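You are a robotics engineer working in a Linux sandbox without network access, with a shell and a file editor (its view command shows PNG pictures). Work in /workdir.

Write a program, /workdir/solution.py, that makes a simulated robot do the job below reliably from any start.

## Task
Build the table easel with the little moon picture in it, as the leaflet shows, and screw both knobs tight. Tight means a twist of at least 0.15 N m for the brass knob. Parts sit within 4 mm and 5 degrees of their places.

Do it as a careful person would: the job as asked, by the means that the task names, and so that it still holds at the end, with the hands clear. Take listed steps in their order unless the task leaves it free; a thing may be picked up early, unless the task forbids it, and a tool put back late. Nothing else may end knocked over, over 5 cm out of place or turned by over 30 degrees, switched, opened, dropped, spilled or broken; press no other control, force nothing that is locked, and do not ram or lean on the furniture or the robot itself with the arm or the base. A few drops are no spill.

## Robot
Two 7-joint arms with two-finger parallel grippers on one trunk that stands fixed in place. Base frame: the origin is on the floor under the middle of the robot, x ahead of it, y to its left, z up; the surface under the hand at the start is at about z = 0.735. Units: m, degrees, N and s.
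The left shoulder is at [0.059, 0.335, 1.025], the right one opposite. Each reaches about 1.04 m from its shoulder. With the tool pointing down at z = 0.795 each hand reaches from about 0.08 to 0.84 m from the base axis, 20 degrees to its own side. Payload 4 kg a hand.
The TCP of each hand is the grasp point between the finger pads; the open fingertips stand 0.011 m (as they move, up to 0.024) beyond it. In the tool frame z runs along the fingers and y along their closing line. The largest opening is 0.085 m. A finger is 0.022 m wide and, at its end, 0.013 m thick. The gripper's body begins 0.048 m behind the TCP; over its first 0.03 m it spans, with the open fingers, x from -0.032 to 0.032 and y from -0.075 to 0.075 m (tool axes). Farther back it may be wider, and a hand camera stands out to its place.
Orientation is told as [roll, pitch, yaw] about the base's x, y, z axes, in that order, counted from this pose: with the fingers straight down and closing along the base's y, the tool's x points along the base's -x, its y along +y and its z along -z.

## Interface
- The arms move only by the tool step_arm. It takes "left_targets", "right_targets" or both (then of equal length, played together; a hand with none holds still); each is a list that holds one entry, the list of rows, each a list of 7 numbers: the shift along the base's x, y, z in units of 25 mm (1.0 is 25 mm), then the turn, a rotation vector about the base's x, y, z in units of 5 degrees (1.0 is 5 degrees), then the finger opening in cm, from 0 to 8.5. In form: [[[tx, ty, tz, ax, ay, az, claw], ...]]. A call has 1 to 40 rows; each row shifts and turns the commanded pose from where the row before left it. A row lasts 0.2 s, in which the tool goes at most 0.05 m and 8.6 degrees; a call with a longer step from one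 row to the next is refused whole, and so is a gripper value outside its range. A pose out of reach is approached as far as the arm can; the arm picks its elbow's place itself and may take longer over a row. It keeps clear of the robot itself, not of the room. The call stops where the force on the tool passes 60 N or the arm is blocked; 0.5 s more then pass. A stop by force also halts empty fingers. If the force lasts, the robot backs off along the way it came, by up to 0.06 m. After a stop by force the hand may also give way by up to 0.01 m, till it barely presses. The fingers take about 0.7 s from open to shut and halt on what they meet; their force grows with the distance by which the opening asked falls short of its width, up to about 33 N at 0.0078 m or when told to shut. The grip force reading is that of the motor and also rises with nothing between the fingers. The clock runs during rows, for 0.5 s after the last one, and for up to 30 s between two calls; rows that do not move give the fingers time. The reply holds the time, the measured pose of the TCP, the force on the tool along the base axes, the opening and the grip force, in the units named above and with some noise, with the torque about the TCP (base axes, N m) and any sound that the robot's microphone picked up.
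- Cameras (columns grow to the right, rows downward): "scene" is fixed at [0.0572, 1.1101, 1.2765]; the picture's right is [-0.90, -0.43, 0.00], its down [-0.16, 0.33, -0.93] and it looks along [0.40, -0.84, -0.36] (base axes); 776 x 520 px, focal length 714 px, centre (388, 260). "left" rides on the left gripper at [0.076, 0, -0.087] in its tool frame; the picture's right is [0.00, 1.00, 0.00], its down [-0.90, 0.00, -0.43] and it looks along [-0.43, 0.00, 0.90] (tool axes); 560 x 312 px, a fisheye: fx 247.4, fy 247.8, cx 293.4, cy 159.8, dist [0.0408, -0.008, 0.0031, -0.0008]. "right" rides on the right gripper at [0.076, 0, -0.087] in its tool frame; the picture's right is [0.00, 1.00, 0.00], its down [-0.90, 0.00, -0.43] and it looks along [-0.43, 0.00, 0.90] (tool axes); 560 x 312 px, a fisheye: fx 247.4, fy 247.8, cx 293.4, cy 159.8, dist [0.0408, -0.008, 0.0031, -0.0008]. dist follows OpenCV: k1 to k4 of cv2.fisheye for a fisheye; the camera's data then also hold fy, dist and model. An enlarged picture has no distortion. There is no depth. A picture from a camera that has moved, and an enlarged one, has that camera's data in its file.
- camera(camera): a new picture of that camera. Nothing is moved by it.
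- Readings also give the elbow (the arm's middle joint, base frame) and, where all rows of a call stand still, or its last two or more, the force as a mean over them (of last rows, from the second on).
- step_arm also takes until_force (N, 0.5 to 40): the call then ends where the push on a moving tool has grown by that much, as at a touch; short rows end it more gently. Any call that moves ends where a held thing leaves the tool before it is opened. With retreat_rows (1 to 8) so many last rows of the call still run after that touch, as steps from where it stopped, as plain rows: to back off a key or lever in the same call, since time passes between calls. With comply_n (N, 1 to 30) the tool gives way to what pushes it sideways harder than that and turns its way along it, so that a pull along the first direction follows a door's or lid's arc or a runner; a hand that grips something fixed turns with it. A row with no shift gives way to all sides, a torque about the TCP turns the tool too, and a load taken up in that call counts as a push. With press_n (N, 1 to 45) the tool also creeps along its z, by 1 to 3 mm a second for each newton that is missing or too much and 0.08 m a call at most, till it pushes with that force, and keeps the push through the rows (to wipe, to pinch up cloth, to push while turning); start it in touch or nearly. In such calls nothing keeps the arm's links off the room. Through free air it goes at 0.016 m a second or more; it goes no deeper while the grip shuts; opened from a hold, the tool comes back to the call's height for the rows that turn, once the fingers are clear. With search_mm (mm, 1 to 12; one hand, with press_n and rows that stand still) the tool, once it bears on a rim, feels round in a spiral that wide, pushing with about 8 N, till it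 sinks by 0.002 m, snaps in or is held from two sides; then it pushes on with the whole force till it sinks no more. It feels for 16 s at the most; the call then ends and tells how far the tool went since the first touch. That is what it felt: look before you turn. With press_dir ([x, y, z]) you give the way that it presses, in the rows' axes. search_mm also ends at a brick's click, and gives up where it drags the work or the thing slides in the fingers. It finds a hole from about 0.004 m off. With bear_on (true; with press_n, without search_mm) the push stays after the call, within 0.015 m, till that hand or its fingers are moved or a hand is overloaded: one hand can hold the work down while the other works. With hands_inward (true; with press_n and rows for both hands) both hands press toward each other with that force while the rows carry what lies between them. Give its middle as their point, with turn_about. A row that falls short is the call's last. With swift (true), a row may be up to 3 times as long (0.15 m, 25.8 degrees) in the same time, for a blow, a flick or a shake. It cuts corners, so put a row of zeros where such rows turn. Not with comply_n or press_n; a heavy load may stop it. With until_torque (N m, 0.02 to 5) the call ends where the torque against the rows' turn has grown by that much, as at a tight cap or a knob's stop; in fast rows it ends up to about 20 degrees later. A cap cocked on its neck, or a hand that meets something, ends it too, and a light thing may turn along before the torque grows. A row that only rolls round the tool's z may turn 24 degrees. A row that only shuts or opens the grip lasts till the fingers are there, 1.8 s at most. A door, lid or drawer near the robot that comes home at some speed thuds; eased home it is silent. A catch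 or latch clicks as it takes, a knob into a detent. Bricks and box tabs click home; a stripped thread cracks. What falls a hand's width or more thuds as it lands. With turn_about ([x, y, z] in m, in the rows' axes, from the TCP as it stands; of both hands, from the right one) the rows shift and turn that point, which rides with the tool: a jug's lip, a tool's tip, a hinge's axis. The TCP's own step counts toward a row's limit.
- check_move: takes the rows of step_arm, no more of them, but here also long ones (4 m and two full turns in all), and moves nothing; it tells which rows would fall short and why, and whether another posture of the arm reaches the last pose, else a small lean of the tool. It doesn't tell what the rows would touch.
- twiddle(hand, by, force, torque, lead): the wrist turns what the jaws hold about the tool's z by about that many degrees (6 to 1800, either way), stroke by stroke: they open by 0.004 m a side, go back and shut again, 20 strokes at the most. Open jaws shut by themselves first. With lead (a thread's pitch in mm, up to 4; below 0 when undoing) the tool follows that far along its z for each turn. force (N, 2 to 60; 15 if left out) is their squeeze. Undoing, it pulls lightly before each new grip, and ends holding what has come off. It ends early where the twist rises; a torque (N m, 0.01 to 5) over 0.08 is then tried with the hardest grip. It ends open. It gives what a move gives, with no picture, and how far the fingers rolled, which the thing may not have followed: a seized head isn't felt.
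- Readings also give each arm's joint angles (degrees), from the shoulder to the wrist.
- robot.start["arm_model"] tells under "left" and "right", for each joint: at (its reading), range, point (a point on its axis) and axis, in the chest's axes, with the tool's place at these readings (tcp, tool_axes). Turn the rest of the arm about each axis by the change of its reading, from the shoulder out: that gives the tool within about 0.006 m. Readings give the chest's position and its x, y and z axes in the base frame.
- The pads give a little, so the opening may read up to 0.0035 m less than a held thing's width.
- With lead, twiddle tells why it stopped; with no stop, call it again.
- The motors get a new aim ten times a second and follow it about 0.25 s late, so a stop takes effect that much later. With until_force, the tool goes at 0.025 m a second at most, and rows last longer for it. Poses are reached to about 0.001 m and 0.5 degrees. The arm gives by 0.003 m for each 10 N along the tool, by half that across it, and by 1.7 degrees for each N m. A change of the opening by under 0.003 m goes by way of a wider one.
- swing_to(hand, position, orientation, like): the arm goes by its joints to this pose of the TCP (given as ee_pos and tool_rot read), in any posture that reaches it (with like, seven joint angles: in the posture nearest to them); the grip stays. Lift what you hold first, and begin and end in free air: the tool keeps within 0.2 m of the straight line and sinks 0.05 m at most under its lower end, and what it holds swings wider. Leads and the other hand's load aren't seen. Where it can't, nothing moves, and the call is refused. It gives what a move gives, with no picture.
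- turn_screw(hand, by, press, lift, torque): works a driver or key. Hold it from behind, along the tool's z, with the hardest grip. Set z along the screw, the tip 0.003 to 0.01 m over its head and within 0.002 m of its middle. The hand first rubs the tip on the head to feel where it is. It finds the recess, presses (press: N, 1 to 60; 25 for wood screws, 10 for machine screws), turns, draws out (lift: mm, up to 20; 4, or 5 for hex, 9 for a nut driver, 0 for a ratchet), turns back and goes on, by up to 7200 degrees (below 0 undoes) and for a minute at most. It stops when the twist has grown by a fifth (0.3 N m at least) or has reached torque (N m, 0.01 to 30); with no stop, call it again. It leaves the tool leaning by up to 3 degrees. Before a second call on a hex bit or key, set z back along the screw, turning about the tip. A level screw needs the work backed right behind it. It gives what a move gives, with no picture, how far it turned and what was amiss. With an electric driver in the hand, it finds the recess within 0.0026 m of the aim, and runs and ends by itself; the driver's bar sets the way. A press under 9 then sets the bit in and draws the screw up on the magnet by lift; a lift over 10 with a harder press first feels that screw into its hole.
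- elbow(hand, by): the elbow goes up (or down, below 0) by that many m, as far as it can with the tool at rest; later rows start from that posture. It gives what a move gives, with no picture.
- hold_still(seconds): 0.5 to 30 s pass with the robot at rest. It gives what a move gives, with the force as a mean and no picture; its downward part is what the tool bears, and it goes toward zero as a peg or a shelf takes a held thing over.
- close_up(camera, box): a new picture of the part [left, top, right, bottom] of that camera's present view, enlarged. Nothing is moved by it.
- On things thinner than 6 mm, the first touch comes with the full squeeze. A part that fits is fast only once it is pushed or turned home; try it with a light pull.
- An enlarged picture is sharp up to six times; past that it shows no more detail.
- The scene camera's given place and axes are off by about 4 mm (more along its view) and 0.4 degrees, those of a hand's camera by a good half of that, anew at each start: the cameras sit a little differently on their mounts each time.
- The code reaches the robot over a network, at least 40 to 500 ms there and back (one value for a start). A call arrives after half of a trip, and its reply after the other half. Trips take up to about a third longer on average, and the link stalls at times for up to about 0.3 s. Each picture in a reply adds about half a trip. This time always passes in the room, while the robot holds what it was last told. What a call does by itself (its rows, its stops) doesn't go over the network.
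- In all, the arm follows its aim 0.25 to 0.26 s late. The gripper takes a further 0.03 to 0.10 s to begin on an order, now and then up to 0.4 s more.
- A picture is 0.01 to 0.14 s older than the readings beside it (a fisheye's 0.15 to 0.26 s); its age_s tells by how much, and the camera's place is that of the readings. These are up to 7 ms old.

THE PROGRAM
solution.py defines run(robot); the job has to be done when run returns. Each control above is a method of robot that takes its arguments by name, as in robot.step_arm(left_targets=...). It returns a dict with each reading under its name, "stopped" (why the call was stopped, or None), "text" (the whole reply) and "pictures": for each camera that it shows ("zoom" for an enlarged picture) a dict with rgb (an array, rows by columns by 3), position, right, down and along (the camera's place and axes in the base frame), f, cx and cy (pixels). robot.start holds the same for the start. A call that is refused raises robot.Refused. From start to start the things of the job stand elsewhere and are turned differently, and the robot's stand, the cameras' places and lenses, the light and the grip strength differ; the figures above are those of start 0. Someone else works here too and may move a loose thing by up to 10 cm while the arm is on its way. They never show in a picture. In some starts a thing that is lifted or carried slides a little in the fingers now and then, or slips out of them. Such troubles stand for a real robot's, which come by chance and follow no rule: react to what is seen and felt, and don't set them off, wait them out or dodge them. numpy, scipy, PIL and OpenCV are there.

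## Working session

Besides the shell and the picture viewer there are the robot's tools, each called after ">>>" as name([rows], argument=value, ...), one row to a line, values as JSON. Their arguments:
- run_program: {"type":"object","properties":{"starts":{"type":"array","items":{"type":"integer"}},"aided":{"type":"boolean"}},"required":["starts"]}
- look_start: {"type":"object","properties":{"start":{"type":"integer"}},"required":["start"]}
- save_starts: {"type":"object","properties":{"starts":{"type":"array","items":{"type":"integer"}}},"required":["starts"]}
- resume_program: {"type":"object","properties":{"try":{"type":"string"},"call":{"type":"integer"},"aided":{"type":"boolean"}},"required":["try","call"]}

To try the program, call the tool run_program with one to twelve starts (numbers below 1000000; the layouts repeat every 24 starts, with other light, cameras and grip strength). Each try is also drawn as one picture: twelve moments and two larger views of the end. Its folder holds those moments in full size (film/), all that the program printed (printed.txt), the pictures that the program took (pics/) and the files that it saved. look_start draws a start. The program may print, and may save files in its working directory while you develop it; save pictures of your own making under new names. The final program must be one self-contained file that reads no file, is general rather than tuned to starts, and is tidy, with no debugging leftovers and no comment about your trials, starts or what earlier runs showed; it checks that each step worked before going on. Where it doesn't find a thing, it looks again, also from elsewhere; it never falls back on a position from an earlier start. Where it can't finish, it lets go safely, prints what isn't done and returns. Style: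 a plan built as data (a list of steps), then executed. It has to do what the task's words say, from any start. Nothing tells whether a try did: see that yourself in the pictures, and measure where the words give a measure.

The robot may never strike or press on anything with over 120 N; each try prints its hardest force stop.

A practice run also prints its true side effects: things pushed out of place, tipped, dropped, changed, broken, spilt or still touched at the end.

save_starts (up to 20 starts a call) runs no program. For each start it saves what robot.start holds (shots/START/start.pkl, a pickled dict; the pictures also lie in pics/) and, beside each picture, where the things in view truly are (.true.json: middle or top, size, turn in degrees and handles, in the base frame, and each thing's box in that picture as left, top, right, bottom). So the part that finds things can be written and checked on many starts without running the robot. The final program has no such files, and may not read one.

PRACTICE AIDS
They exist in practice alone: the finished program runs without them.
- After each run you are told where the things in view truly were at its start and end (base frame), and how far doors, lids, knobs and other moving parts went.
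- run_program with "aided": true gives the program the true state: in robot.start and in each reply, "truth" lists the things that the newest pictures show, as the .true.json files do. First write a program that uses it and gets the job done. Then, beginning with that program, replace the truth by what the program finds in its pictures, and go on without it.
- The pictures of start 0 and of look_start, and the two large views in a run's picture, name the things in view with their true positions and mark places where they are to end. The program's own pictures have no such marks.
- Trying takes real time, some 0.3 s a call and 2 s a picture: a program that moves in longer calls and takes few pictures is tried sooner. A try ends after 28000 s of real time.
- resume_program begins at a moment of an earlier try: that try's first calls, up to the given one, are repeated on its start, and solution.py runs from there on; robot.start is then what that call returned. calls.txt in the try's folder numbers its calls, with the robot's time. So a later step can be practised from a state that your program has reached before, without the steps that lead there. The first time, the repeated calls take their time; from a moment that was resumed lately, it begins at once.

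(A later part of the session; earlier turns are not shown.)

```bash
cd /workdir; cat dev/tw.py; python3 dev/tw.py 029_start49 | cut -c1-260 | head -30
```

```text
import re,sys,numpy as np
from scipy.spatial.transform import Rotation as R
for r in sys.argv[1:]:
    print(r); prev=None; out=''
    for l in open(f'/workdir/runs/{r}/trace.txt'):
        if l.startswith('!!') and 'screw' in l: out+='\n'+l.strip()[:80]
        if l.startswith('== ') and 'screw' in l: out+='\n'+l.strip()
        m=re.search(r'^(\d+) .* ([LR]) n\d+ p(\[.*?\]) r(\[.*?\]) F(\[.*?\]) T(\[.*?\]) w([\d.]+)',l)
        if not m: continue
        p,rot,F,T=(np.array(eval(m[k])) for k in (3,4,5,6)); M=R.from_euler('xyz',rot,degrees=True); z=M.apply([0,0,-1])
        d=0 if prev is None else (M*prev.inv()).as_rotvec(degrees=True)@z; prev=M
        if 'tighten/roll' in l: out+=' %.2f/%.1f/%.0f'%(-T@z,float(m[7]),p[2]%100)
        elif 'run_down/tighten/drive' in l: out+='\n   %s press z%.1f:'%(m[1],p[2]%100)
        elif 'run_down/roll' in l: out+=' [%d%s]'%(d%360 if d<-20 else d,'S%.2f'%(-T@z) if 'STOP' in l else '')
    print(out)
029_start49

== 9 screw the first knob tight call 358 cpu68 [265] [259] [260] [261] [260] [259] [196] [63] [71S-0.02]
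   425 press z45.6: 0.13/26.3/44 0.01/25.2/44 0.11/25.2/43 0.17/25.2/42 0.19/25.6/42 0.19/25.6/42 0.19/25.8/41
== 11 screw the second knob tight call 494 cpu75 [280] [260] [260] [260] [260] [261] [196] [63] [44S-0.03]
   561 press z45.8: 0.10/26.3/45 0.04/26.3/44 -0.02/25.3/43 0.12/25.3/43 0.17/25.6/42 0.17/25.6/42
   575 press z45.4: 0.06/26.0/44 0.01/25.8/43 0.18/25.1/43 0.21/25.9/42 0.16/25.9/42
   588 press z45.9: 0.08/25.9/45 0.04/25.5/44 0.12/25.3/43 0.24/25.6/43 0.10/25.6/43 0.15/26.1/42 0.12/26.1/41
   601 press z44.9: 0.13/25.1/44 0.16/25.7/44 0.14/26.0/43 0.11/26.0/43 0.08/26.0/42 0.05/26.0/42 [2S-0.11]
   619 press z46.1: 0.17/25.6/45 0.13/26.0/44 0.11/26.0/44 0.07/26.0/44 0.03/26.0/43 -0.01/25.1/42
   632 press z45.4: 0.21/25.5/45 0.13/25.5/44 0.12/26.1/44 0.09/26.1/43 0.08/26.1/42 -0.02/26.1/42 -0.05/25.3/41 [0S-0.06]
   650 press z45.0: -0.03/25.7/44 0.18/25.1/43 0.13/26.0/42 0.08/26.0/42
   659 press z45.4: -0.00/25.7/44 0.13/25.4/44 0.19/25.5/43 0.11/26.1/42 0.12/26.1/42 0.05/26.1/41
   670 press z45.2: -0.02/25.6/44 0.21/25.6/44 0.15/25.6/43 0.11/25.5/43 0.13/25.5/42 0.10/25.5/42
   684 press z45.5: -0.01/25.3/45 0.12/25.4/44 0.21/26.0/43 0.13/26.0/42 0.07/26.0/42 [9S-0.11]
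   703 press z45.8: 0.18/25.4/45 0.15/26.1/44 0.13/26.1/44 0.07/26.1/44 0.07/26.1/43 -0.01/25.2/42
   714 press z45.0: 0.19/25.5/44 0.14/26.2/44 0.14/26.2/43 0.14/26.2/43 0.08/26.2/42 0.08/26.2/41
   728 press z45.2: 0.04/25.3/44 0.21/25.4/43 0.17/26.0/43 0.13/26.0/42 0.06/26.0/42
   738 press z45.3: 0.02/26.1/44 0.12/25.2/44 0.15/26.0/43 0.10/26.0/42 0.09/26.0/42 [10S-0.10]
   754 press z46.0: 0.13/25.9/45 0.07/26.1/44 0.10/26.1/44 0.03/25.5/43 0.05/25.2/42 0.16/25.7/41
   768 press z45.7: 0.08/25.8/44 -0.08/25.8/44 0.16/25.3/43 0.20/26.1/42 0.04/26.1/42
   778 press z44.9: 0.05/26.1/44 0.04/25.4/43 0.21/26.0/42 0.12/26.0/42 0.11/26.0/42 0.13/26.3/41
   792 press z44.6: 0.01/25.7/44 0.10/24.9/43 0.16/25.9/42 0.14/25.9/42 0.09/25.9/42 [8S-0.13]
   809 press z44.7: 0.21/25.9/44 0.15/25.9/44 0.10/26.0/43 0.11/26.0/43 0.02/26.0/42 0.02/25.0/41
   820 press z44.8: 0.20/25.3/44 0.14/25.3/44 0.15/25.9/43 0.12/25.9/43 0.13/25.9/42 0.07/25.9/42 0.12/25.9/42
   834 press z45.8: 0.08/25.2/45 0.16/25.8/44 0.09/25.8/43 0.09/26.5/43 0.12/26.5/43 0.09/26.5/42 0.05/25.9/42
   849 press z45.1: 0.13/25.8/45 0.14/26.0/44 0.12/26.5/44 0.11/26.5/43 0.08/26.5/43 0.06/26.5/42 0.04/25.7/42 0.30/25.7/42 0.25/25.7/42 0.25/26.4/42
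!! TROUBLE the knob does not sit down on the bar screw_tight
== 11 screw the second knob tight call 869 cpu78 [4S-0.10]
   892 press z45.1: 0.18/25.3/44 0.18/25.8/44 0.15/25.8/44 0.15/25.9/43 0.08/25.9/43 0.08/25.9/42 0.05/25.9/42
```

```bash
cd /workdir; grep -h "twiddle" runs/*/trace.txt 2>/dev/null | cut -c1-420 | head -12; ls runs | wc -l; cat dev/kcp.py; cat dev/why.py
```

```text
238 t499.5 twiddle {'hand': 'left', 'by': 1800, 'force': 20, 'torque': 0.2, 'lead': 1.0}  L n0 p[526.1, -52.7, 943.8] r[-37.3, -8.0, 80.1] F[-0.1, -0.3, -0.7] T[0.01, 0.02, 0.0] w85.2  ['fingers rolled: 150.0', 'strokes: 4'] <action/mount/insert/screw_on>
239 t511.6 twiddle {'hand': 'left', 'by': 1800, 'force': 20, 'torque': 0.2, 'lead': 1.0}  L n0 p[527.8, -53.7, 944.8] r[-34.6, -14.7, 70.5] F[0.9, -1.1, 1.9] T[-0.05, 0.27, 0.2] w42.2 STOP[the twist at the wrist rose to the torque asked for] ['fingers rolled: 11.0', 'strokes: 2'] <action/mount/insert/screw_on>
240 t530.5 twiddle {'hand': 'left', 'by': 1800, 'force': 20, 'torque': 0.2, 'lead': 1.0}  L n0 p[543.0, -66.0, 955.1] r[-16.1, -28.2, 47.0] F[1.8, -1.5, -0.1] T[0.07, 0.03, 0.23] w63.5 STOP[the twist at the wrist rose to the torque asked for] ['fingers rolled: 2.0', 'strokes: 2'] <action/mount/insert/screw_on>
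237 t490.1 twiddle {'hand': 'left', 'by': 720, 'force': 20, 'torque': 0.2, 'lead': 1.0}  L n0 p[534.4, -52.3, 946.2] r[-0.4, -10.5, -1.4] F[0.6, -0.2, -0.5] T[0.0, -0.03, -0.02] w39.0  ['fingers rolled: 720.0', 'strokes: 5'] <action/mount/insert/screw_on>
239 t548.1 twiddle {'hand': 'left', 'by': 720, 'force': 20, 'torque': 0.2, 'lead': 1.0}  L n0 p[536.2, -51.6, 945.7] r[-0.9, -10.7, -2.1] F[0.0, 0.4, -0.2] T[0.0, 0.04, -0.03] w39.4  ['fingers rolled: 720.0', 'strokes: 5'] <action/mount/insert/screw_on>
241 t608.1 twiddle {'hand': 'left', 'by': 720, 'force': 20, 'torque': 0.2, 'lead': 1.0}  L n0 p[535.1, -49.5, 944.3] r[-0.8, -10.8, -2.3] F[-0.6, -0.7, 0.0] T[0.05, -0.03, 0.01] w38.2  ['fingers rolled: 720.0', 'strokes: 5'] <action/mount/insert/screw_on>
243 t630.1 twiddle {'hand': 'left', 'by': 720, 'force': 20, 'torque': 0.2, 'lead': 1.0}  L n0 p[534.2, -49.9, 945.0] r[-5.6, 9.1, 140.5] F[-0.3, 0.1, 0.5] T[-0.02, 0.01, 0.02] w38.2 STOP[the twist at the wrist rose to the torque asked for] ['fingers rolled: 28.0', 'strokes: 2'] <action/mount/insert/screw_on>
236 t505.1 twiddle {'hand': 'left', 'by': 1080, 'force': 20, 'torque': 0.08, 'lead': 1.0}  L n0 p[534.1, -54.2, 947.6] r[7.6, -6.7, -51.0] F[0.2, 0.6, -0.2] T[-0.03, -0.01, -0.05] w39.9  ['fingers rolled: 950.0', 'strokes: 6'] <action/mount/insert/screw_on>
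237 t577.1 twiddle {'hand': 'left', 'by': 1080, 'force': 20, 'torque': 0.08, 'lead': 1.0}  L n0 p[535.9, -51.9, 945.8] r[6.3, -7.7, -40.7] F[-0.3, 0.3, 0.4] T[0.01, 0.0, 0.02] w39.5  ['fingers rolled: 890.0', 'strokes: 6'] <action/mount/insert/screw_on>
238 t618.2 twiddle {'hand': 'left', 'by': 1080, 'force': 20, 'torque': 0.08, 'lead': 1.0}  L n0 p[535.3, -51.5, 944.5] r[-5.6, -8.1, 37.1] F[-0.9, 0.4, 0.7] T[0.01, 0.0, -0.03] w38.4 STOP[the twist at the wrist rose to the torque asked for] ['fingers rolled: 330.0', 'strokes: 4'] <action/mount/insert/screw_on>
85
"""kin sim from a real checkpoint: kcp.py RUN CP"""
from kin import *
import rl,why
def from_cp(r,n):
    w=rl.checkpoint(r,n); f=Fake(w.start); f.work=w; w.robot=f; w.note=[]; w.views=[]
    for a in w.arms: b=f.arms[a.name]; b.joints,b.pose,b.width=a.joints.copy(),a.pose.copy(),a.width
    return w
def go_on(w,most=22):
    t0=time.time(); tries=Counter()
    while (st:=first(st for st in PLAN if not st.done(w))) and tries[st.words]<4:
        tries[st.words]+=1
        try: st.action(w,*st.arguments)
        except Trouble as e: w.note.append('[%s]'%e)
    print('FAIL' if st else 'ok',' '.join(w.note),'cpu%d'%(time.time()-t0))
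if __name__=='__main__': go_on(from_cp(sys.argv[1],int(sys.argv[2])))
from rl import *
import collections
def ftool(p):
    sw,tw=swing_twist(p); return '(%d,%d,%d lean%d az%d tw%d)'%(*p[:3,3]*1e3,np.degrees(np.linalg.norm(sw)),heading(p[:3,2]),tw)
def why_follow(arm,joints,path):
    for k,g in enumerate(path):
        tr=arm.follow(joints,[g],arm.bounds)
        if tr is None: return 'row %d/%d %s j=%s'%(k,len(path),'slack' if arm.slack(g)<0 else 'joint',joints.round().astype(int))
        joints=tr[0]
def blocker(work,arm,part,grip,poses):
    h=hand_boxes(min(OPEN,grip.width+.008))+finger_boxes(grip.width)
    things=[('room',work.room),('arm',work.other(arm).boxes())]+[(p.shape.name,p.boxes()) for p in work.parts if not p.rides(part)]
    return '+'.join(n for n,b in things if min(h.at(p).gap(b) for p in poses)<=.0004)
def explain(work,part,grips,tgts,way,rise,n=4):
      for arm in work.arms:
        ob=work.obstacles(arm,part); load=work.load(part); C=collections.Counter(); shown=0
        for gi,grip in enumerate(grips):
          for t in tgts:
            picks,puts=picking(part.pose,grip,rise),placing(t,grip,way)
            if max(map(arm.strain,picks))>99: C['pick '+('reach' if min(map(arm.slack,picks))<.004 else 'strain')]+=1; continue
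            if not room_to_open(arm,grip,picks,ob): C['pick '+blocker(work,arm,part,grip,picks)]+=1; continue
            if hand_boxes(grip.width+.008).at(grip.pose).gap(load)<=0: C['self']+=1; continue
            if max(map(arm.strain,puts))>99: C['put '+('reach' if min(map(arm.slack,puts))<.004 else 'strain')]+=1; continue
            if not room_to_open(arm,grip,puts,ob): C['put '+blocker(work,arm,part,grip,puts)]+=1; continue
            C['static ok']+=1
            if shown<n:
                shown+=1; f=route(arm,arm.pose,arm.joints,picks[0],hand_boxes(OPEN),ob+load.at(part.pose))
                if not f: print('   ',gi,'no route to pick',ftool(picks[0]),hand_boxes(OPEN).at(picks[0]).gap(ob),[why_follow(arm,arm.joints,glide(arm.pose,picks[0],lw)) for lw in(0,1)]); continue
                j=arm.follow(f[1],picks[1:],arm.bounds); j=j[-1] if j else f[1]
                g=route(arm,picks[-1],j,puts[0],hand_boxes(grip.width)+load.at(inverse(grip.pose)),ob)
                print('   ',gi,'pick j',j.round(),ftool(puts[0]),'carry',g and g[1].round(), '' if g else [why_follow(arm,j,glide(picks[-1],puts[0],lw)) for lw in(0,1)], g and why_follow(arm,g[1],[p for a,b in zip(puts,puts[1:]) for p in glide(a,b)]))
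        print(arm.name,arm.joints.round(),dict(C))
def explain_mount(work,fitting,part):
    print('base',work.one(BASE).pose[:2,3],heading(work.one(BASE).pose[:3,0]),part.shape.name,part.pose[:2,3])
    for place in fitting.places:
        if not any(place is p.place for p in work.parts): explain(work,part,MOUNTING_GRIPS[part.shape],targets(fitting,work.one(BASE).pose,place),fitting.way,fitting.rise*Z)
```

```bash
cd /workdir; grep -n "refit\|sits\|^==\|^!!" runs/029_start49/trace.txt | awk -F: '$1>900' | cut -c1-200 | head -60; python3 - <<'E'
import re,glob,numpy as np
T=[]
for f in glob.glob('/workdir/runs/029_*/trace.txt'):
    for l in open(f):
        if 'aim/travel' in l or 'park/travel' in l:
            m=re.search(r'T(\[.*?\]) w85',l)
            if m: T.append(eval(m[1]))
T=np.array(T); print(T.mean(0),T.std(0),len(T))
E
```

```text
1084:   refit base False (417.4 -23.6 735.0 | -0.0 0.0 67.2) moved (0.0 0.0 0.0 | 0.0 0.0 0.0) [0.21]
1086:   refit base False (417.4 -23.6 735.0 | -0.0 0.0 67.2) moved (0.0 0.0 0.0 | 0.0 0.0 0.0) [0.22]
1087:   sits knob False (2.9 -0.1 4.1 | 0.0 -0.0 -0.0) [0.69]
1091:   refit base False (417.4 -23.6 735.0 | -0.0 0.0 67.2) moved (0.0 0.0 0.0 | 0.0 0.0 0.0) [0.22, 0.28]
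1092:   sits knob False (4.9 3.6 0.3 | 0.0 -0.0 0.0) [0.68, 0.96]
1095:   refit base False (417.4 -23.6 735.0 | -0.0 0.0 67.2) moved (0.0 0.0 0.0 | 0.0 0.0 0.0) [0.22, 0.28, 0.16]
1096:   sits knob False (2.2 3.2 -0.5 | 0.0 -0.0 0.0) [0.41, 0.96, 0.62]
1097:!! TROUBLE the knob does not sit down on the bar screw_tight
1107:== 11 screw the second knob tight call 869 cpu78
1114:   refit base 0.76 (412.2 -15.7 735.1 | -0.0 0.0 62.9) moved (5.3 7.8 0.0 | 0.0 -0.0 -4.4) [0.63]
1117:   refit base 0.75 (413.0 -14.9 735.1 | 0.0 0.0 62.5) moved (1.0 -0.3 -0.0 | 0.0 0.0 -0.4) [0.6]
1547:   refit base False (413.0 -14.9 735.1 | 0.0 0.0 62.5) moved (0.0 0.0 0.0 | 0.0 0.0 0.0) [0.23]
1549:   refit base False (413.0 -14.9 735.1 | 0.0 0.0 62.5) moved (0.0 0.0 0.0 | 0.0 0.0 0.0) [0.24]
1550:   sits knob False (3.7 3.0 -0.6 | -0.0 0.0 -0.0) [0.64]
1554:   refit base False (413.0 -14.9 735.1 | 0.0 0.0 62.5) moved (0.0 0.0 0.0 | 0.0 0.0 0.0) [0.24, 0.21]
1555:   sits knob False (4.4 5.5 0.7 | 0.0 -0.0 0.0) [0.66, 0.95]
1560:   refit base False (413.0 -14.9 735.1 | 0.0 0.0 62.5) moved (0.0 0.0 0.0 | 0.0 0.0 0.0) [0.24, 0.21, 0.26]
1561:   sits knob False (0.5 4.4 -0.7 | 0.0 0.0 0.0) [0.46, 0.95, 0.66]
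1562:!! TROUBLE the knob does not sit down on the bar screw_tight
1572:== 11 screw the second knob tight call 1314 cpu81
1579:   refit base 0.75 (408.7 -6.4 735.1 | 0.0 0.0 60.6) moved (5.6 7.7 0.0 | 0.0 -0.0 -1.9) [0.64]
1582:   refit base 0.75 (409.6 -5.8 735.1 | 0.0 0.0 60.1) moved (1.0 -0.4 -0.0 | 0.0 0.0 -0.5) [0.53]
1868:   refit base 0.72 (392.1 -0.7 735.0 | 0.0 0.0 37.8) moved (-4.4 17.7 -0.0 | 0.0 -0.0 -22.3) [0.58]
1870:   refit base 0.76 (392.4 -0.5 735.0 | 0.0 0.0 37.5) moved (0.4 0.0 -0.0 | 0.0 0.0 -0.3) [0.6]
1871:   sits knob True (-0.2 2.1 -1.6 | -0.0 0.0 0.0) [0.88]
1881:== 12 put the picture holder back call 1608 cpu83
1891:   refit picture holder 0.88 (613.2 140.3 735.0 | 0.0 -0.0 -102.5) moved (-0.1 -1.1 -0.0 | 0.0 -0.0 -0.6) [0.84]
1894:   refit picture holder 0.78 (613.4 140.1 734.9 | 0.0 -0.0 -101.4) moved (0.2 0.2 -0.1 | -0.0 -0.0 1.0) [0.67]
1902:   refit picture holder 0.96 (658.8 185.1 748.2 | 1.4 0.1 -101.6) moved (-0.0 1.7 0.3 | 1.4 0.1 -0.1) [0.94]
[-0.00080392 -0.00017647 -0.00062745] [0.02072085 0.02095205 0.02017566] 510
```

```bash
cd /workdir; python3 - <<'E'
import re,glob,numpy as np,collections
D=collections.defaultdict(list)
for f in glob.glob('/workdir/runs/02[89]_*/trace.txt'):
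    for l in open(f):
        m=re.search(r' ([LR]) n(\d+) .*F(\[.*?\]) T(\[.*?\]) w([\d.]+).*<(.*)>',l)
        if not m: continue
        k=None
        if m[6].endswith('park/set_claw/drive'): k='park claw'
        if m[6].endswith('pick_up/set_claw/drive') and float(m[5])>50: k='pick claw'
        if m[6].endswith('run_down/tighten/drive'): k='press'
        if 'hold_still' in l: k='hold'
        if k: D[k].append(eval(m[4])+eval(m[3]))
for k,T in D.items(): T=np.array(T); print(k,T.std(0).round(3),len(T))
E
for r in 029_start48 029_start54 029_start55 029_start56 029_start59 029_start63 029_start67; do python3 dev/tw.py $r | grep press | sed 's#/[0-9.]*/[0-9]*##g' | cut -c1-200; done
```

```text
park claw [0.02  0.019 0.021 0.518 0.494 0.523] 234
pick claw [0.024 0.021 0.019 0.567 0.496 0.684] 64
press [0.055 0.047 0.039 0.775 1.133 0.83 ] 103
   361 press z45.1: 0.16 0.18 0.22 0.26 0.31
   475 press z46.0: 0.14 0.16 0.20 0.23 0.19 0.23 0.19 0.19 0.09 0.03 0.26 0.26 0.31
   446 press z45.9: 0.19 0.21 0.28 0.26
   581 press z46.1: 0.18 0.17 0.24 0.28 0.33
   373 press z46.0: 0.17 0.14 0.15 0.11 0.07 0.03 0.19 0.22 0.24 0.23
   510 press z45.9: 0.10 0.13 0.16 0.11 0.08 0.09 0.02 0.18 0.22 0.15 0.32
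   400 press z45.2: 0.10 0.15 0.14 0.21 0.23 0.27
   529 press z46.5: 0.10 0.11 0.12 0.06 0.03 0.18 0.17 0.20 0.19 0.22 0.26 0.28
   390 press z45.6: 0.20 0.22 0.16 0.15 0.21 0.15 0.18 0.12 0.10 0.09 0.18 0.20 0.21 0.23 0.26
   593 press z45.7: 0.15 0.27 0.26 0.32
   397 press z45.7: 0.14 0.26 0.27 0.34
   536 press z45.5: 0.16 0.21 0.22 0.30
   367 press z46.2: 0.14 0.27 0.29
   478 press z45.8: 0.07 0.08 0.11 0.11 0.12 0.23 0.26 0.28
```

```bash
cd /workdir; cp -r src dev/src_v5; python3 - <<'E'
import sys; sys.path.insert(0,'dev'); from sub import sub
f='src/70_mounting.py'
sub(f,'''def tighten(work, arm, seated):
    """Turn a knob on in small steps, reading the twist after each; True once it is tight.

    The hand presses on the knob meanwhile, so that the easel does not turn along.
    """
    for _ in range(4):
        regrip(work, arm, seated, 0)
        work.drive(arm, [arm.aim], rest=5, press_n=STEADYING)
        twists, firm_steps = [0.0] * 4, 0
        while (inverse(arm.pose) @ seated)[2, 3] > 0 and arm.wrist < 120 and firm_steps < 5:
            roll(work, arm, 8 if np.mean(twists[-2:]) < 0.08 else 3, press_n=STEADYING)
            twists.append(-arm.torque @ arm.pose[:3, 2])
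            firm_steps += np.mean(twists[-4:]) > TIGHT_ENOUGH
            if np.mean(twists[-3:]) > TIGHT:
                return True
        if firm_steps:
            return True
        if len(twists) > 10 and np.mean(twists[-4:]) < 0.07:
            break
    return False
''','''def tighten(work, arm, seated, earlier):
    """Turn a knob on in small steps, reading the twist after each; True once it is tight.

    The hand presses on the knob meanwhile, so that the easel does not turn along. Where the fingers slip
    round the knob short of TIGHT, the highest twists of this and the earlier grips count.
    """
    for _ in range(4):
        regrip(work, arm, seated, 0)
        work.drive(arm, [arm.aim], rest=5, press_n=STEADYING)
        twists = [0.0] * 4
        while (inverse(arm.pose) @ seated)[2, 3] > 0 and arm.wrist < 120 and sum(np.greater(twists, TIGHT_ENOUGH)) < 8:
            roll(work, arm, 8 if np.mean(twists[-2:]) < 0.08 else 3, press_n=STEADYING)
            twists.append(-arm.torque @ arm.pose[:3, 2])
            if np.mean(twists[-3:]) > TIGHT:
                return True
        earlier += twists
        if np.mean(sorted(earlier)[-5:]) > TIGHT_ENOUGH:
            return True
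        if len(twists) > 10 and np.mean(twists[-4:]) < 0.07:
            break
    return False
''')
sub(f,'''    for stroke in range(1, 19):
        regrip''','''    twists = []
    for stroke in range(1, 19):
        regrip''')
sub(f,"if tighten(work, arm, seated):","if tighten(work, arm, seated, twists):")
sub(f,"nudges=TURNED_ALONG, windows=MEDIUM)","nudges=TURNED_ALONG)")
sub(f,'''LAST_SLIDE = 0.045
''','''LAST_SLIDE = 0.045  # The hand's camera would meet the masts, so the ledge slides the last of its way by itself.
''')
f='src/60_finding.py'
sub(f,'''def caught_at(work, shape, pose):''','''def heights_in(shape):
    """From where to where over its place a part may be while it is on its way in."""
    return min(0.0, FITTINGS[shape].settling[2, 3]), FITTINGS[shape].entry


def caught_at(work, shape, pose):''')
sub(f,'''        if np.hypot(x, y) < 0.015 and -0.005 < height < FITTINGS[shape].entry + 0.03 and local[2, 2] > 0.9:''','''        low, high = heights_in(shape)
        if np.hypot(x, y) < 0.015 and low - 0.005 < height < high + 0.03 and local[2, 2] > 0.9:''')
sub(f,'''for height in np.arange(0, FITTINGS[shape].entry + 0.012, 0.011)''','''for height in np.arange(*np.add(heights_in(shape), (0, 0.012)), 0.011)''')
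f='src/50_handling.py'
sub(f,'''    LEDGE: slat_grips((0, -7.5, 0, 43), (180, 7.5, -9, 43), (-90, -6, -8, 12), (90, 9, 7, 18)),''','''    LEDGE: (slat_grips((0, -7.5, 0, 43), (180, 7.5, -9, 43), (-90, -6, -8, 12), (90, 9, 7, 18))
            + pinches(shift(0, -0.0265, PLATE), 0.005, [(0, 0, 2)], BOTH_WAYS, (0,), low=0.0006)),''')
E
./build.sh dev "MOST_TRIES=6"; cat dev/rl.py; for r in 029_start50 029_start52 029_start65; do echo $r; grep -n "^==\|^!!\|MOVE\|anyhow" runs/$r/trace.txt | cut -c1-220 | tail -22; tail -12 runs/$r/trace.txt | cut -c1-150; done
```

```text
"""load real-run logs"""
from lib import *
import lib,io,os,warnings
warnings.filterwarnings('ignore', message='Gimbal')
class U(pickle.Unpickler):
    def find_class(s,m,n): return lib.__dict__[n] if n in('Part','Arm','Workplace','Boxes','View','Grip','Move') else super().find_class(m,n)
    def persistent_load(s,p):
        if p[0]=='shape': return next(v for v in lib.__dict__.values() if isinstance(v,Shape) and v.name==p[1])
        if p[0]=='robot': return None
        return list(FITTINGS.values())[p[1]].places[p[2]]
def rundir(r): return glob.glob(f'/workdir/runs/{r}')[0] if '_' in r else None
def checkpoint(r,n):
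    k,state,start=U(open(f'/workdir/runs/{r}/cp{n}.pkl','rb')).load(); w=Workplace.__new__(Workplace); w.__dict__.update(state); w.start=start; [setattr(a,"bounds",getattr(a,"bounds",EASY_JOINTS)) for a in w.arms]; return w
def records(r,name):
    out=[]
    with open(f'/workdir/runs/{r}/{name}.pkl','rb') as f:
        try:
            while True: out.append(pickle.load(f))
        except EOFError: return out
SH={v.name:v for v in lib.__dict__.values() if isinstance(v,Shape)}
def mkview(d,mount=None):
    g=d['given']; v=View(dict(rgb=cv2.imdecode(d['jpg'],1),position=g[:3,3],right=g[:3,0],down=g[:3,1],along=g[:3,2],f=d['focal'],cx=d['centre'][0]+.5,cy=d['centre'][1]+.5),d['mount'] if mount is None else mount,Boxes(*d['blockers'])); v.n=d['n']; v.arm=d['arm']; v.parts=d['parts']; return v
def views(r):
    if os.path.exists(f'/workdir/runs/{r}/views.pkl'): return {d['n']:d for d in records(r,'views')}
    return {d['n']:d for d in (pickle.load(open(f,'rb')) for f in glob.glob(f'/workdir/runs/{r}/view*.pkl'))}
def fmt(pose): return '(%.1f %.1f %.1f | %.1f %.1f %.1f)' % (*(pose[:3, 3] * 1e3), *Rotation.from_matrix(pose[:3, :3]).as_euler('xyz', degrees=True))
029_start50
201:   anyhow mast [131, 133, 139] ('(687.0 227.5 743.4 | -102.8 87.5 -95.2)', 0, np.True_, [0.74, 0.92, 0.89]) cpu1
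204:   MOVE mast left grip (-18.9 0.0 85.0 | 180.0 -90.0 0.0) from (687.4 226.9 742.0 | -90.8 90.0 -82.8) to (649.1 229.0 742.0 | -8.0 90.0 0.0) SHIFT
234:== 4 put in the second mast call 157 cpu44
239:   MOVE mast left grip (-18.9 0.0 120.0 | -0.0 90.0 0.0) from (649.1 229.0 742.0 | -8.0 90.0 0.0) to (668.5 88.3 750.0 | 0.0 -10.0 0.6) mount
290:== 5 slide the ledge down the masts call 194 cpu47
298:   MOVE ledge right grip (0.0 -26.5 36.6 | 180.0 0.0 -0.0) from (662.0 -114.0 735.0 | 0.0 0.0 -3.4) to (662.9 38.3 784.2 | -10.0 0.0 90.5) mount
313:!! TROUBLE the ledge slipped out of the fingers mount/carry_out/go/travel/drive/order
323:== 5 slide the ledge down the masts call 213 cpu49
328:   anyhow ledge [216, 217] ('(714.0 -76.6 734.7 | 0.9 0.0 68.5)', 0, np.True_, [0.85, 0.91]) cpu12
339:   anyhow ledge [219, 221, 227] ('(714.1 -76.5 734.4 | 0.1 -0.1 68.5)', 0, np.True_, [0.95, 0.9, 0.96]) cpu9
342:   MOVE ledge right grip (-1.1 -7.5 25.6 | 180.0 -15.0 -0.0) from (714.0 -77.0 735.0 | -0.0 -0.0 68.5) to (700.3 -137.3 735.0 | -0.0 -0.0 68.5) SHIFT
372:== 5 slide the ledge down the masts call 245 cpu77
377:   MOVE ledge right grip (0.0 -26.5 36.6 | 180.0 0.0 -0.0) from (700.3 -137.3 735.0 | -0.0 -0.0 68.5) to (662.9 38.3 784.2 | -10.0 0.0 90.5) mount
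392:!! TROUBLE the ledge slipped out of the fingers mount/carry_out/go/travel/drive/order
402:== 5 slide the ledge down the masts call 261 cpu78
407:   anyhow ledge [264, 265] ('(733.4 -11.9 752.7 | -156.1 0.8 76.3)', 2, np.False_, [0.85, 0.49]) cpu10
421:   anyhow ledge [267, 271, 278] ('(733.6 -11.5 752.2 | -155.0 0.4 76.4)', 2, np.False_, [0.52, 0.94, 0.86]) cpu7
425:!! TROUBLE there is no way to move the ledge mount/next_move
435:== 5 slide the ledge down the masts call 281 cpu99
442:!! TROUBLE there is no way to move the ledge mount/next_move
452:== 5 slide the ledge down the masts call 287 cpu101
459:!! TROUBLE there is no way to move the ledge mount/next_move
      base (663.7 38.3 734.9 | -0.0 0.0 90.5)  
      picture (913.3 172.0 743.0 | -0.0 -0.0 -95.7)  
      picture holder (913.5 171.6 735.0 | 0.0 0.0 -95.5)  
      ledge (733.6 -11.5 752.2 | -155.0 0.4 76.4)  
      top bar (677.2 -277.7 735.0 | 0.0 0.0 156.8)  
      mast (669.6 88.3 749.9 | -0.0 -10.7 0.5) placed 
      mast (670.4 -11.7 749.9 | 10.7 -0.0 -89.5) placed 
      knob (645.4 349.5 735.0 | 0.0 -0.0 5.0)  
      knob (616.0 275.8 735.0 | -0.0 0.0 1.2)  
294 t582.9 swing_to {'hand': 'left', 'position': [0.599, 0.331, 1.069], 'orientation': [8.991, 19.821, -177.562], 'like': [0.0, 5.0, 5.0, 100.0, -10.0
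295 t586.9 swing_to {'hand': 'right', 'position': [0.599, -0.331, 1.069], 'orientation': [-8.991, 19.821, 177.562], 'like': [0.0, 5.0, 5.0, 100.0, -10
END t 586.9 calls 295 cpu 102.37813606
029_start52
221:   MOVE ledge right grip (0.0 -26.5 36.6 | 180.0 0.0 -0.0) from (558.5 -181.2 735.0 | -0.0 0.0 -6.0) to (584.3 -102.3 784.2 | -10.0 0.0 -4.8) mount
270:== 6 stand the picture on the ledge call 192 cpu40
276:   MOVE picture holder right grip (0.0 -31.8 18.6 | 180.0 -50.0 90.0) from (757.6 87.1 735.0 | 0.0 -0.0 -103.2) to (704.9 120.0 735.0 | 0.0 -0.0 -103.2) SHIFT
309:== 6 stand the picture on the ledge call 217 cpu42
313:   MOVE picture left grip (0.0 0.0 111.8 | 180.0 0.0 -0.0) from (704.7 120.2 743.0 | -0.0 -0.0 -102.5) to (583.7 -115.6 799.0 | -10.6 0.0 -4.4) mount
362:== 7 put the top bar on the studs call 249 cpu44
368:   MOVE top bar right grip (0.0 -7.5 23.5 | 180.0 0.0 -0.0) from (567.6 -417.7 735.0 | -0.0 0.0 37.2) to (585.3 -80.7 899.2 | -10.7 0.0 -4.7) mount
417:== 8 put the first knob on its stud call 285 cpu48
424:   MOVE knob left grip (0.0 0.0 25.2 | 180.0 0.0 -0.0) from (642.3 190.2 735.0 | -0.0 -0.0 -5.9) to (537.0 -74.5 917.1 | -10.7 0.0 -4.3) mount
476:== 9 screw the first knob tight call 323 cpu49
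568:== 10 put the second knob on its stud call 400 cpu51
575:!! TROUBLE there is no way to move the knob mount/next_move
585:== 10 put the second knob on its stud call 406 cpu73
592:!! TROUBLE there is no way to move the knob mount/next_move
602:== 10 put the second knob on its stud call 412 cpu96
609:!! TROUBLE there is no way to move the knob mount/next_move
619:== 10 put the second knob on its stud call 418 cpu125
626:!! TROUBLE there is no way to move the knob mount/next_move
636:== 10 put the second knob on its stud call 424 cpu151
643:!! TROUBLE there is no way to move the knob mount/next_move
653:== 10 put the second knob on its stud call 430 cpu175
660:!! TROUBLE there is no way to move the knob mount/next_move
      base (582.0 -102.2 735.0 | -0.0 -0.0 -5.9)  
      picture (580.8 -114.0 798.9 | -10.7 -0.0 -5.9) placed 
      picture holder (704.9 120.0 735.0 | 0.0 -0.0 -103.2)  
      ledge (582.1 -101.4 784.3 | -10.0 -0.0 -5.9) placed 
      top bar (584.3 -79.7 899.3 | -10.7 -0.0 -5.9) placed 
      mast (531.6 -103.3 750.0 | -10.7 -0.0 -5.9) placed 
      mast (631.1 -113.6 750.1 | 0.0 -10.7 -95.9) placed 
      knob (534.8 -72.0 917.1 | -10.7 -0.0 -5.9) placed 
      knob (743.1 226.8 735.0 | 0.0 -0.0 -2.5)  
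437 t1076.3 swing_to {'hand': 'left', 'position': [0.497, 0.331, 1.069], 'orientation': [8.991, 19.821, -177.562], 'like': [0.0, 5.0, 5.0, 100.0, -10.
438 t1081.7 swing_to {'hand': 'right', 'position': [0.497, -0.331, 1.069], 'orientation': [-8.991, 19.821, 177.562], 'like': [0.0, 5.0, 5.0, 100.0, -1
END t 1081.7 calls 438 cpu 199.785053313
029_start65
276:== 5 slide the ledge down the masts call 190 cpu47
283:   anyhow ledge [195, 196] ('(453.7 -35.2 784.2 | -9.3 -0.1 -165.5)', 0, np.False_, [0.73, 0.9]) cpu10
290:   anyhow ledge [198, 200, 202] ('(454.0 -35.3 783.7 | -9.0 -0.1 -165.7)', 0, np.False_, [0.86, 0.86, 0.93]) cpu6
303:== 6 stand the picture on the ledge call 203 cpu65
306:   MOVE picture holder right grip (0.0 -31.8 18.6 | 180.0 -50.0 90.0) from (706.7 118.4 735.0 | -0.0 -0.0 -100.6) to (665.6 120.0 735.0 | -0.0 -0.0 -100.6) SHIFT
338:== 6 stand the picture on the ledge call 224 cpu66
343:   MOVE picture left grip (0.0 0.0 111.8 | 180.0 0.0 180.0) from (664.9 120.3 743.0 | 0.0 -0.0 -100.2) to (451.1 -22.3 798.8 | -10.6 -0.0 -165.8) mount
403:== 7 put the top bar on the studs call 266 cpu70
408:   MOVE top bar right grip (0.0 -7.5 23.5 | 180.0 0.0 -0.0) from (457.3 -341.6 735.0 | -0.0 0.0 0.4) to (460.3 -334.7 735.0 | -0.0 0.0 45.4) SHIFT
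438:== 7 put the top bar on the studs call 287 cpu72
443:   MOVE top bar right grip (0.0 -7.5 23.5 | 180.0 0.0 180.0) from (460.3 -334.7 735.0 | -0.0 0.0 45.4) to (459.4 -55.7 899.1 | -10.7 -0.0 -165.7) mount
458:!! TROUBLE the top bar slipped out of the fingers mount/carry_out/go/travel/drive/order
468:== 7 put the top bar on the studs call 303 cpu72
474:   anyhow top bar [307, 308] ('(471.2 -125.9 742.4 | 12.1 -1.3 160.1)', 0, np.False_, [0.0, 0.91]) cpu5
481:   anyhow top bar [310, 312, 314] ('(471.1 -126.8 742.9 | 13.5 -1.2 160.0)', 0, np.False_, [0.96, 0.95, 0.96]) cpu5
487:!! TROUBLE there is no way to move the top bar mount/next_move
497:== 7 put the top bar on the studs call 319 cpu85
504:!! TROUBLE there is no way to move the top bar mount/next_move
514:== 7 put the top bar on the studs call 325 cpu88
521:!! TROUBLE there is no way to move the top bar mount/next_move
531:== 7 put the top bar on the studs call 331 cpu90
538:!! TROUBLE there is no way to move the top bar mount/next_move
      base (453.9 -34.5 734.7 | -0.0 -0.0 -165.7)  
      picture (451.0 -23.0 798.7 | -10.7 -0.0 -165.7) placed 
      picture holder (665.6 120.0 735.0 | -0.0 -0.0 -100.6)  
      ledge (454.2 -35.3 784.1 | -10.0 -0.0 -165.7) placed 
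      top bar (471.1 -126.8 742.9 | 13.5 -1.2 160.0)  
      mast (500.9 -16.0 749.8 | 10.7 0.0 14.3) placed 
      mast (404.0 -40.8 749.8 | 10.7 0.0 14.3) placed 
      knob (458.0 217.3 735.0 | -0.0 0.0 1.9)  
      knob (520.5 240.6 735.0 | -0.0 0.0 3.8)  
338 t701.3 swing_to {'hand': 'left', 'position': [0.398, 0.331, 1.069], 'orientation': [8.991, 19.821, -177.562], 'like': [0.0, 5.0, 5.0, 100.0, -10.0
339 t706.3 swing_to {'hand': 'right', 'position': [0.398, -0.331, 1.069], 'orientation': [-8.991, 19.821, 177.562], 'like': [0.0, 5.0, 5.0, 100.0, -10
END t 706.3 calls 339 cpu 91.829495142Traceback (most recent call last):
  File "<stdin>", line 50, in <module>
  File "/workdir/dev/sub.py", line 2, in sub
    f='/workdir/'+f; s=open(f).read(); assert s.count(a)==1,(f,a,s.count(a)); open(f,'w').write(s.replace(a,b))
                                              ^^^^^^^^^^^^^
AssertionError: ('/workdir/src/70_mounting.py', 'nudges=TURNED_ALONG, windows=MEDIUM)', 0)
```

```bash
cd /workdir; grep -n "TURNED_ALONG\|^def \|LAST_SLIDE" src/70_mounting.py src/80_plan.py | grep -v "def " ; python3 - <<'E'
import sys; sys.path.insert(0,'dev'); from sub import sub
sub('src/80_plan.py',"nudges=TURNED_ALONG, windows=MEDIUM)","nudges=TURNED_ALONG)")
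f='src/70_mounting.py'
sub(f,'''LAST_SLIDE = 0.045
''','''LAST_SLIDE = 0.045  # The hand's camera would meet the masts, so the ledge slides the last of its way by itself.
''')
f='src/60_finding.py'
sub(f,'''def caught_at(work, shape, pose):''','''def heights_in(shape):
    """From where to where over its place a part may be while it is on its way in."""
    return min(0.0, FITTINGS[shape].settling[2, 3]), FITTINGS[shape].entry


def caught_at(work, shape, pose):''')
sub(f,'''        if np.hypot(x, y) < 0.015 and -0.005 < height < FITTINGS[shape].entry + 0.03 and local[2, 2] > 0.9:''','''        low, high = heights_in(shape)
        if np.hypot(x, y) < 0.015 and low - 0.005 < height < high + 0.03 and local[2, 2] > 0.9:''')
sub(f,'''for height in np.arange(0, FITTINGS[shape].entry + 0.012, 0.011)''','''for height in np.arange(*np.add(heights_in(shape), (0, 0.012)), 0.011)''')
f='src/50_handling.py'
sub(f,'''    LEDGE: slat_grips((0, -7.5, 0, 43), (180, 7.5, -9, 43), (-90, -6, -8, 12), (90, 9, 7, 18)),''','''    LEDGE: (slat_grips((0, -7.5, 0, 43), (180, 7.5, -9, 43), (-90, -6, -8, 12), (90, 9, 7, 18))
            + pinches(shift(0, -0.0265, PLATE), 0.005, [(0, 0, 2)], BOTH_WAYS, (0,), low=0.0006)),''')
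E
./build.sh dev "MOST_TRIES=6"; cd dev; cat > y1.py <<'E'
from kcp import *
from why import *
for r,n,shape in (('029_start50',281,LEDGE),('029_start52',400,KNOB),('029_start65',319,BAR)):
    w=from_cp(r,n); part=[p for p in w.all(shape) if p.place is None][0]
    for a in w.arms: a.bounds=WIDE_JOINTS
    print(r,w.edge,fmt(part.pose),fmt(w.one(BASE).pose))
    print(' holds',len(holds(w,part,SHIFTING_GRIPS[shape])))
    explain(w,part,SHIFTING_GRIPS[shape],[part.pose],[(0,0,0.01)],lifting(w,part,LIFT),n=2)
E
OMP_NUM_THREADS=1 python3 y1.py; cat plan_view.py | head -40
```

```text
src/70_mounting.py:7:LAST_SLIDE = 0.045
src/70_mounting.py:12:    Fitting(LEDGE, [shift(0, 0.0008, LAST_SLIDE)], shift(z=-LAST_SLIDE), [0],
src/70_mounting.py:13:            [(0, 0, 0.175 - LAST_SLIDE), (0, 0, 0.157 - LAST_SLIDE)], SHOULDER - LAST_SLIDE, 0.04),
src/70_mounting.py:260:TURNED_ALONG = [spin(Z, -angle) for angle in range(0, 48, 4)]
src/80_plan.py:75:    work.refit(base, [work.picture(arm, [base])], pivot=frame(knob.middle), nudges=TURNED_ALONG, windows=MEDIUM)
029_start50 0.5572918735860561 (733.6 -11.5 752.2 | -155.0 0.4 76.4) (663.7 38.3 734.9 | -0.0 0.0 90.5)
 holds 0
left [ 42.  38.  87.  86. -58.  83.  44.] {'pick reach': 131, 'pick strain': 23, 'pick room+base+mast': 15, 'pick room+base+mast+mast': 1}
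right [-50.  40. -82.  84.  42.  68. -32.] {'pick reach': 126, 'pick room+base+mast': 19, 'pick room+base': 4, 'pick room': 3, 'pick room+base+mast+mast': 9, 'pick strain': 9}
029_start52 0.45491843656655984 (743.1 226.8 735.0 | 0.0 -0.0 -2.5) (582.0 -102.2 735.0 | -0.0 -0.0 -5.9)
 holds 30
    2 pick j [  20.   56.   21.   76.  -27.   32. -168.] (741,226,772 lean20 az-2 tw-2) carry [  20.   56.   21.   76.  -27.   32. -168.]  None
    6 pick j [  5.  70. -14.  39.  14.  73. 139.] (743,226,770 lean0 az18 tw27) carry [  5.  70. -14.  39.  14.  73. 139.]  None
left [  4.   4.  13. 102. -15.  56.  14.] {'pick strain': 16, 'pick reach': 122, 'static ok': 26, 'pick arm': 2, 'pick room': 26, 'pick picture holder': 1, 'pick arm+picture holder': 1, 'pick room+picture holder': 5, 'pick room+base+picture+picture holder+ledge+mast': 2, 'pick room+arm+picture holder+top bar+knob': 1, 'pick room+arm+picture+picture holder+top bar+mast+knob': 1, 'pick room+arm+picture holder': 1}
    10 pick j [ 39.  76. -12.  34.  30.  38. 151.] (737,223,772 lean35 az27 tw27) carry [ 39.  76. -12.  34.  30.  38. 151.]  None
    16 pick j [  38.   77.   16.   31.  -39.   44. -139.] (739,221,772 lean35 az57 tw57) carry [  38.   77.   16.   31.  -39.   44. -139.]  None
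right [ 27.  41. -15.  58.  17.  90.  44.] {'pick reach': 186, 'static ok': 4, 'pick picture holder': 2, 'pick strain': 4, 'pick room+base+picture+picture holder+ledge+mast': 2, 'pick room+picture holder': 3, 'pick room+picture holder+top bar+knob': 1, 'pick room+picture+picture holder+top bar+mast+knob': 1, 'pick room': 1}
029_start65 0.3556022630650746 (471.1 -126.8 742.9 | 13.5 -1.2 160.0) (453.9 -34.5 734.7 | -0.0 -0.0 -165.7)
 holds 0
left [ 84. -35.  55. 116.  34.  65. -39.] {'pick room+base+picture+ledge+mast': 13, 'pick room+base+picture+ledge+mast+mast': 17, 'pick reach': 102, 'pick base+picture+ledge+mast+mast': 1, 'pick base+picture+ledge+mast': 4, 'pick room': 1, 'pick room+picture+mast': 1, 'pick strain': 12, 'pick room+base+picture+picture holder+ledge+mast': 3, 'pick room+base+picture+ledge+mast+knob+knob': 4, 'pick room+base+picture+ledge+mast+knob': 7, 'pick room+base+picture+ledge+knob': 2, 'pick room+base+picture+ledge+mast+mast+knob': 1}
right [ 84. -35.  55. 116.  34.  66. -39.] {'pick room+base+picture+ledge+mast': 7, 'pick room+base+picture+ledge+mast+mast': 16, 'pick room+ledge+mast': 2, 'pick strain': 39, 'pick reach': 66, 'pick base+picture+ledge+mast+mast': 1, 'pick base+picture+ledge+mast': 5, 'pick base+ledge+mast': 1, 'pick room': 30, 'pick room+picture+mast': 1}
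from kin import *
def draw(work,title,extra=()):
    S=700; im=np.full((460,900,3),255,np.uint8)
    P=lambda p:np.c_[450-(p[:,1]-0.1)*S,440-(p[:,0]-work.edge+.08)*S].astype(np.int32)
    def bx(b,c,fill=False):
        for k in b.corners():
            h=cv2.convexHull(P(k))
            cv2.fillPoly(im,[h],c) if fill else cv2.polylines(im,[h],True,c,1)
    bx(work.room,(150,150,150))
    col={'base':(0,120,200),'mast':(0,160,0),'ledge':(0,0,160),'top bar':(200,100,0),'knob':(0,200,220),'picture':(200,0,200),'picture holder':(0,0,0)}
    for p in work.parts: bx(p.boxes(),col[p.shape.name])
    for b,c in extra: bx(b,c)
    for a in work.arms:
        th=np.linspace(-1.2,1.2,50); r=np.sqrt(ARM_REACH**2-(0.855+.06+.31-a.shoulder[2])**2); cv2.polylines(im,[P(np.c_[a.shoulder[0]+r*np.cos(th),a.shoulder[1]+r*np.sin(th)])],False,(255,180,180),1)
    cv2.putText(im,title+' edge %.2f'%work.edge,(5,450),0,.6,(0,0,0),1); return im
if __name__=='__main__':
    ims=[]
    for s in map(int,sys.argv[1:]):
        r=Fake(pickle.load(open(f'/workdir/shots/{s}/start.pkl','rb'))); work=Workplace(r); work.note=[]; setup(work,layout(s)); ims.append(draw(work,str(s)))
    ims+=[ims[0]*0+255]*(len(ims)%2)
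    cv2.imwrite('/tmp/m.png',np.vstack([np.hstack(ims[i:i+2]) for i in range(0,len(ims),2)]))
```

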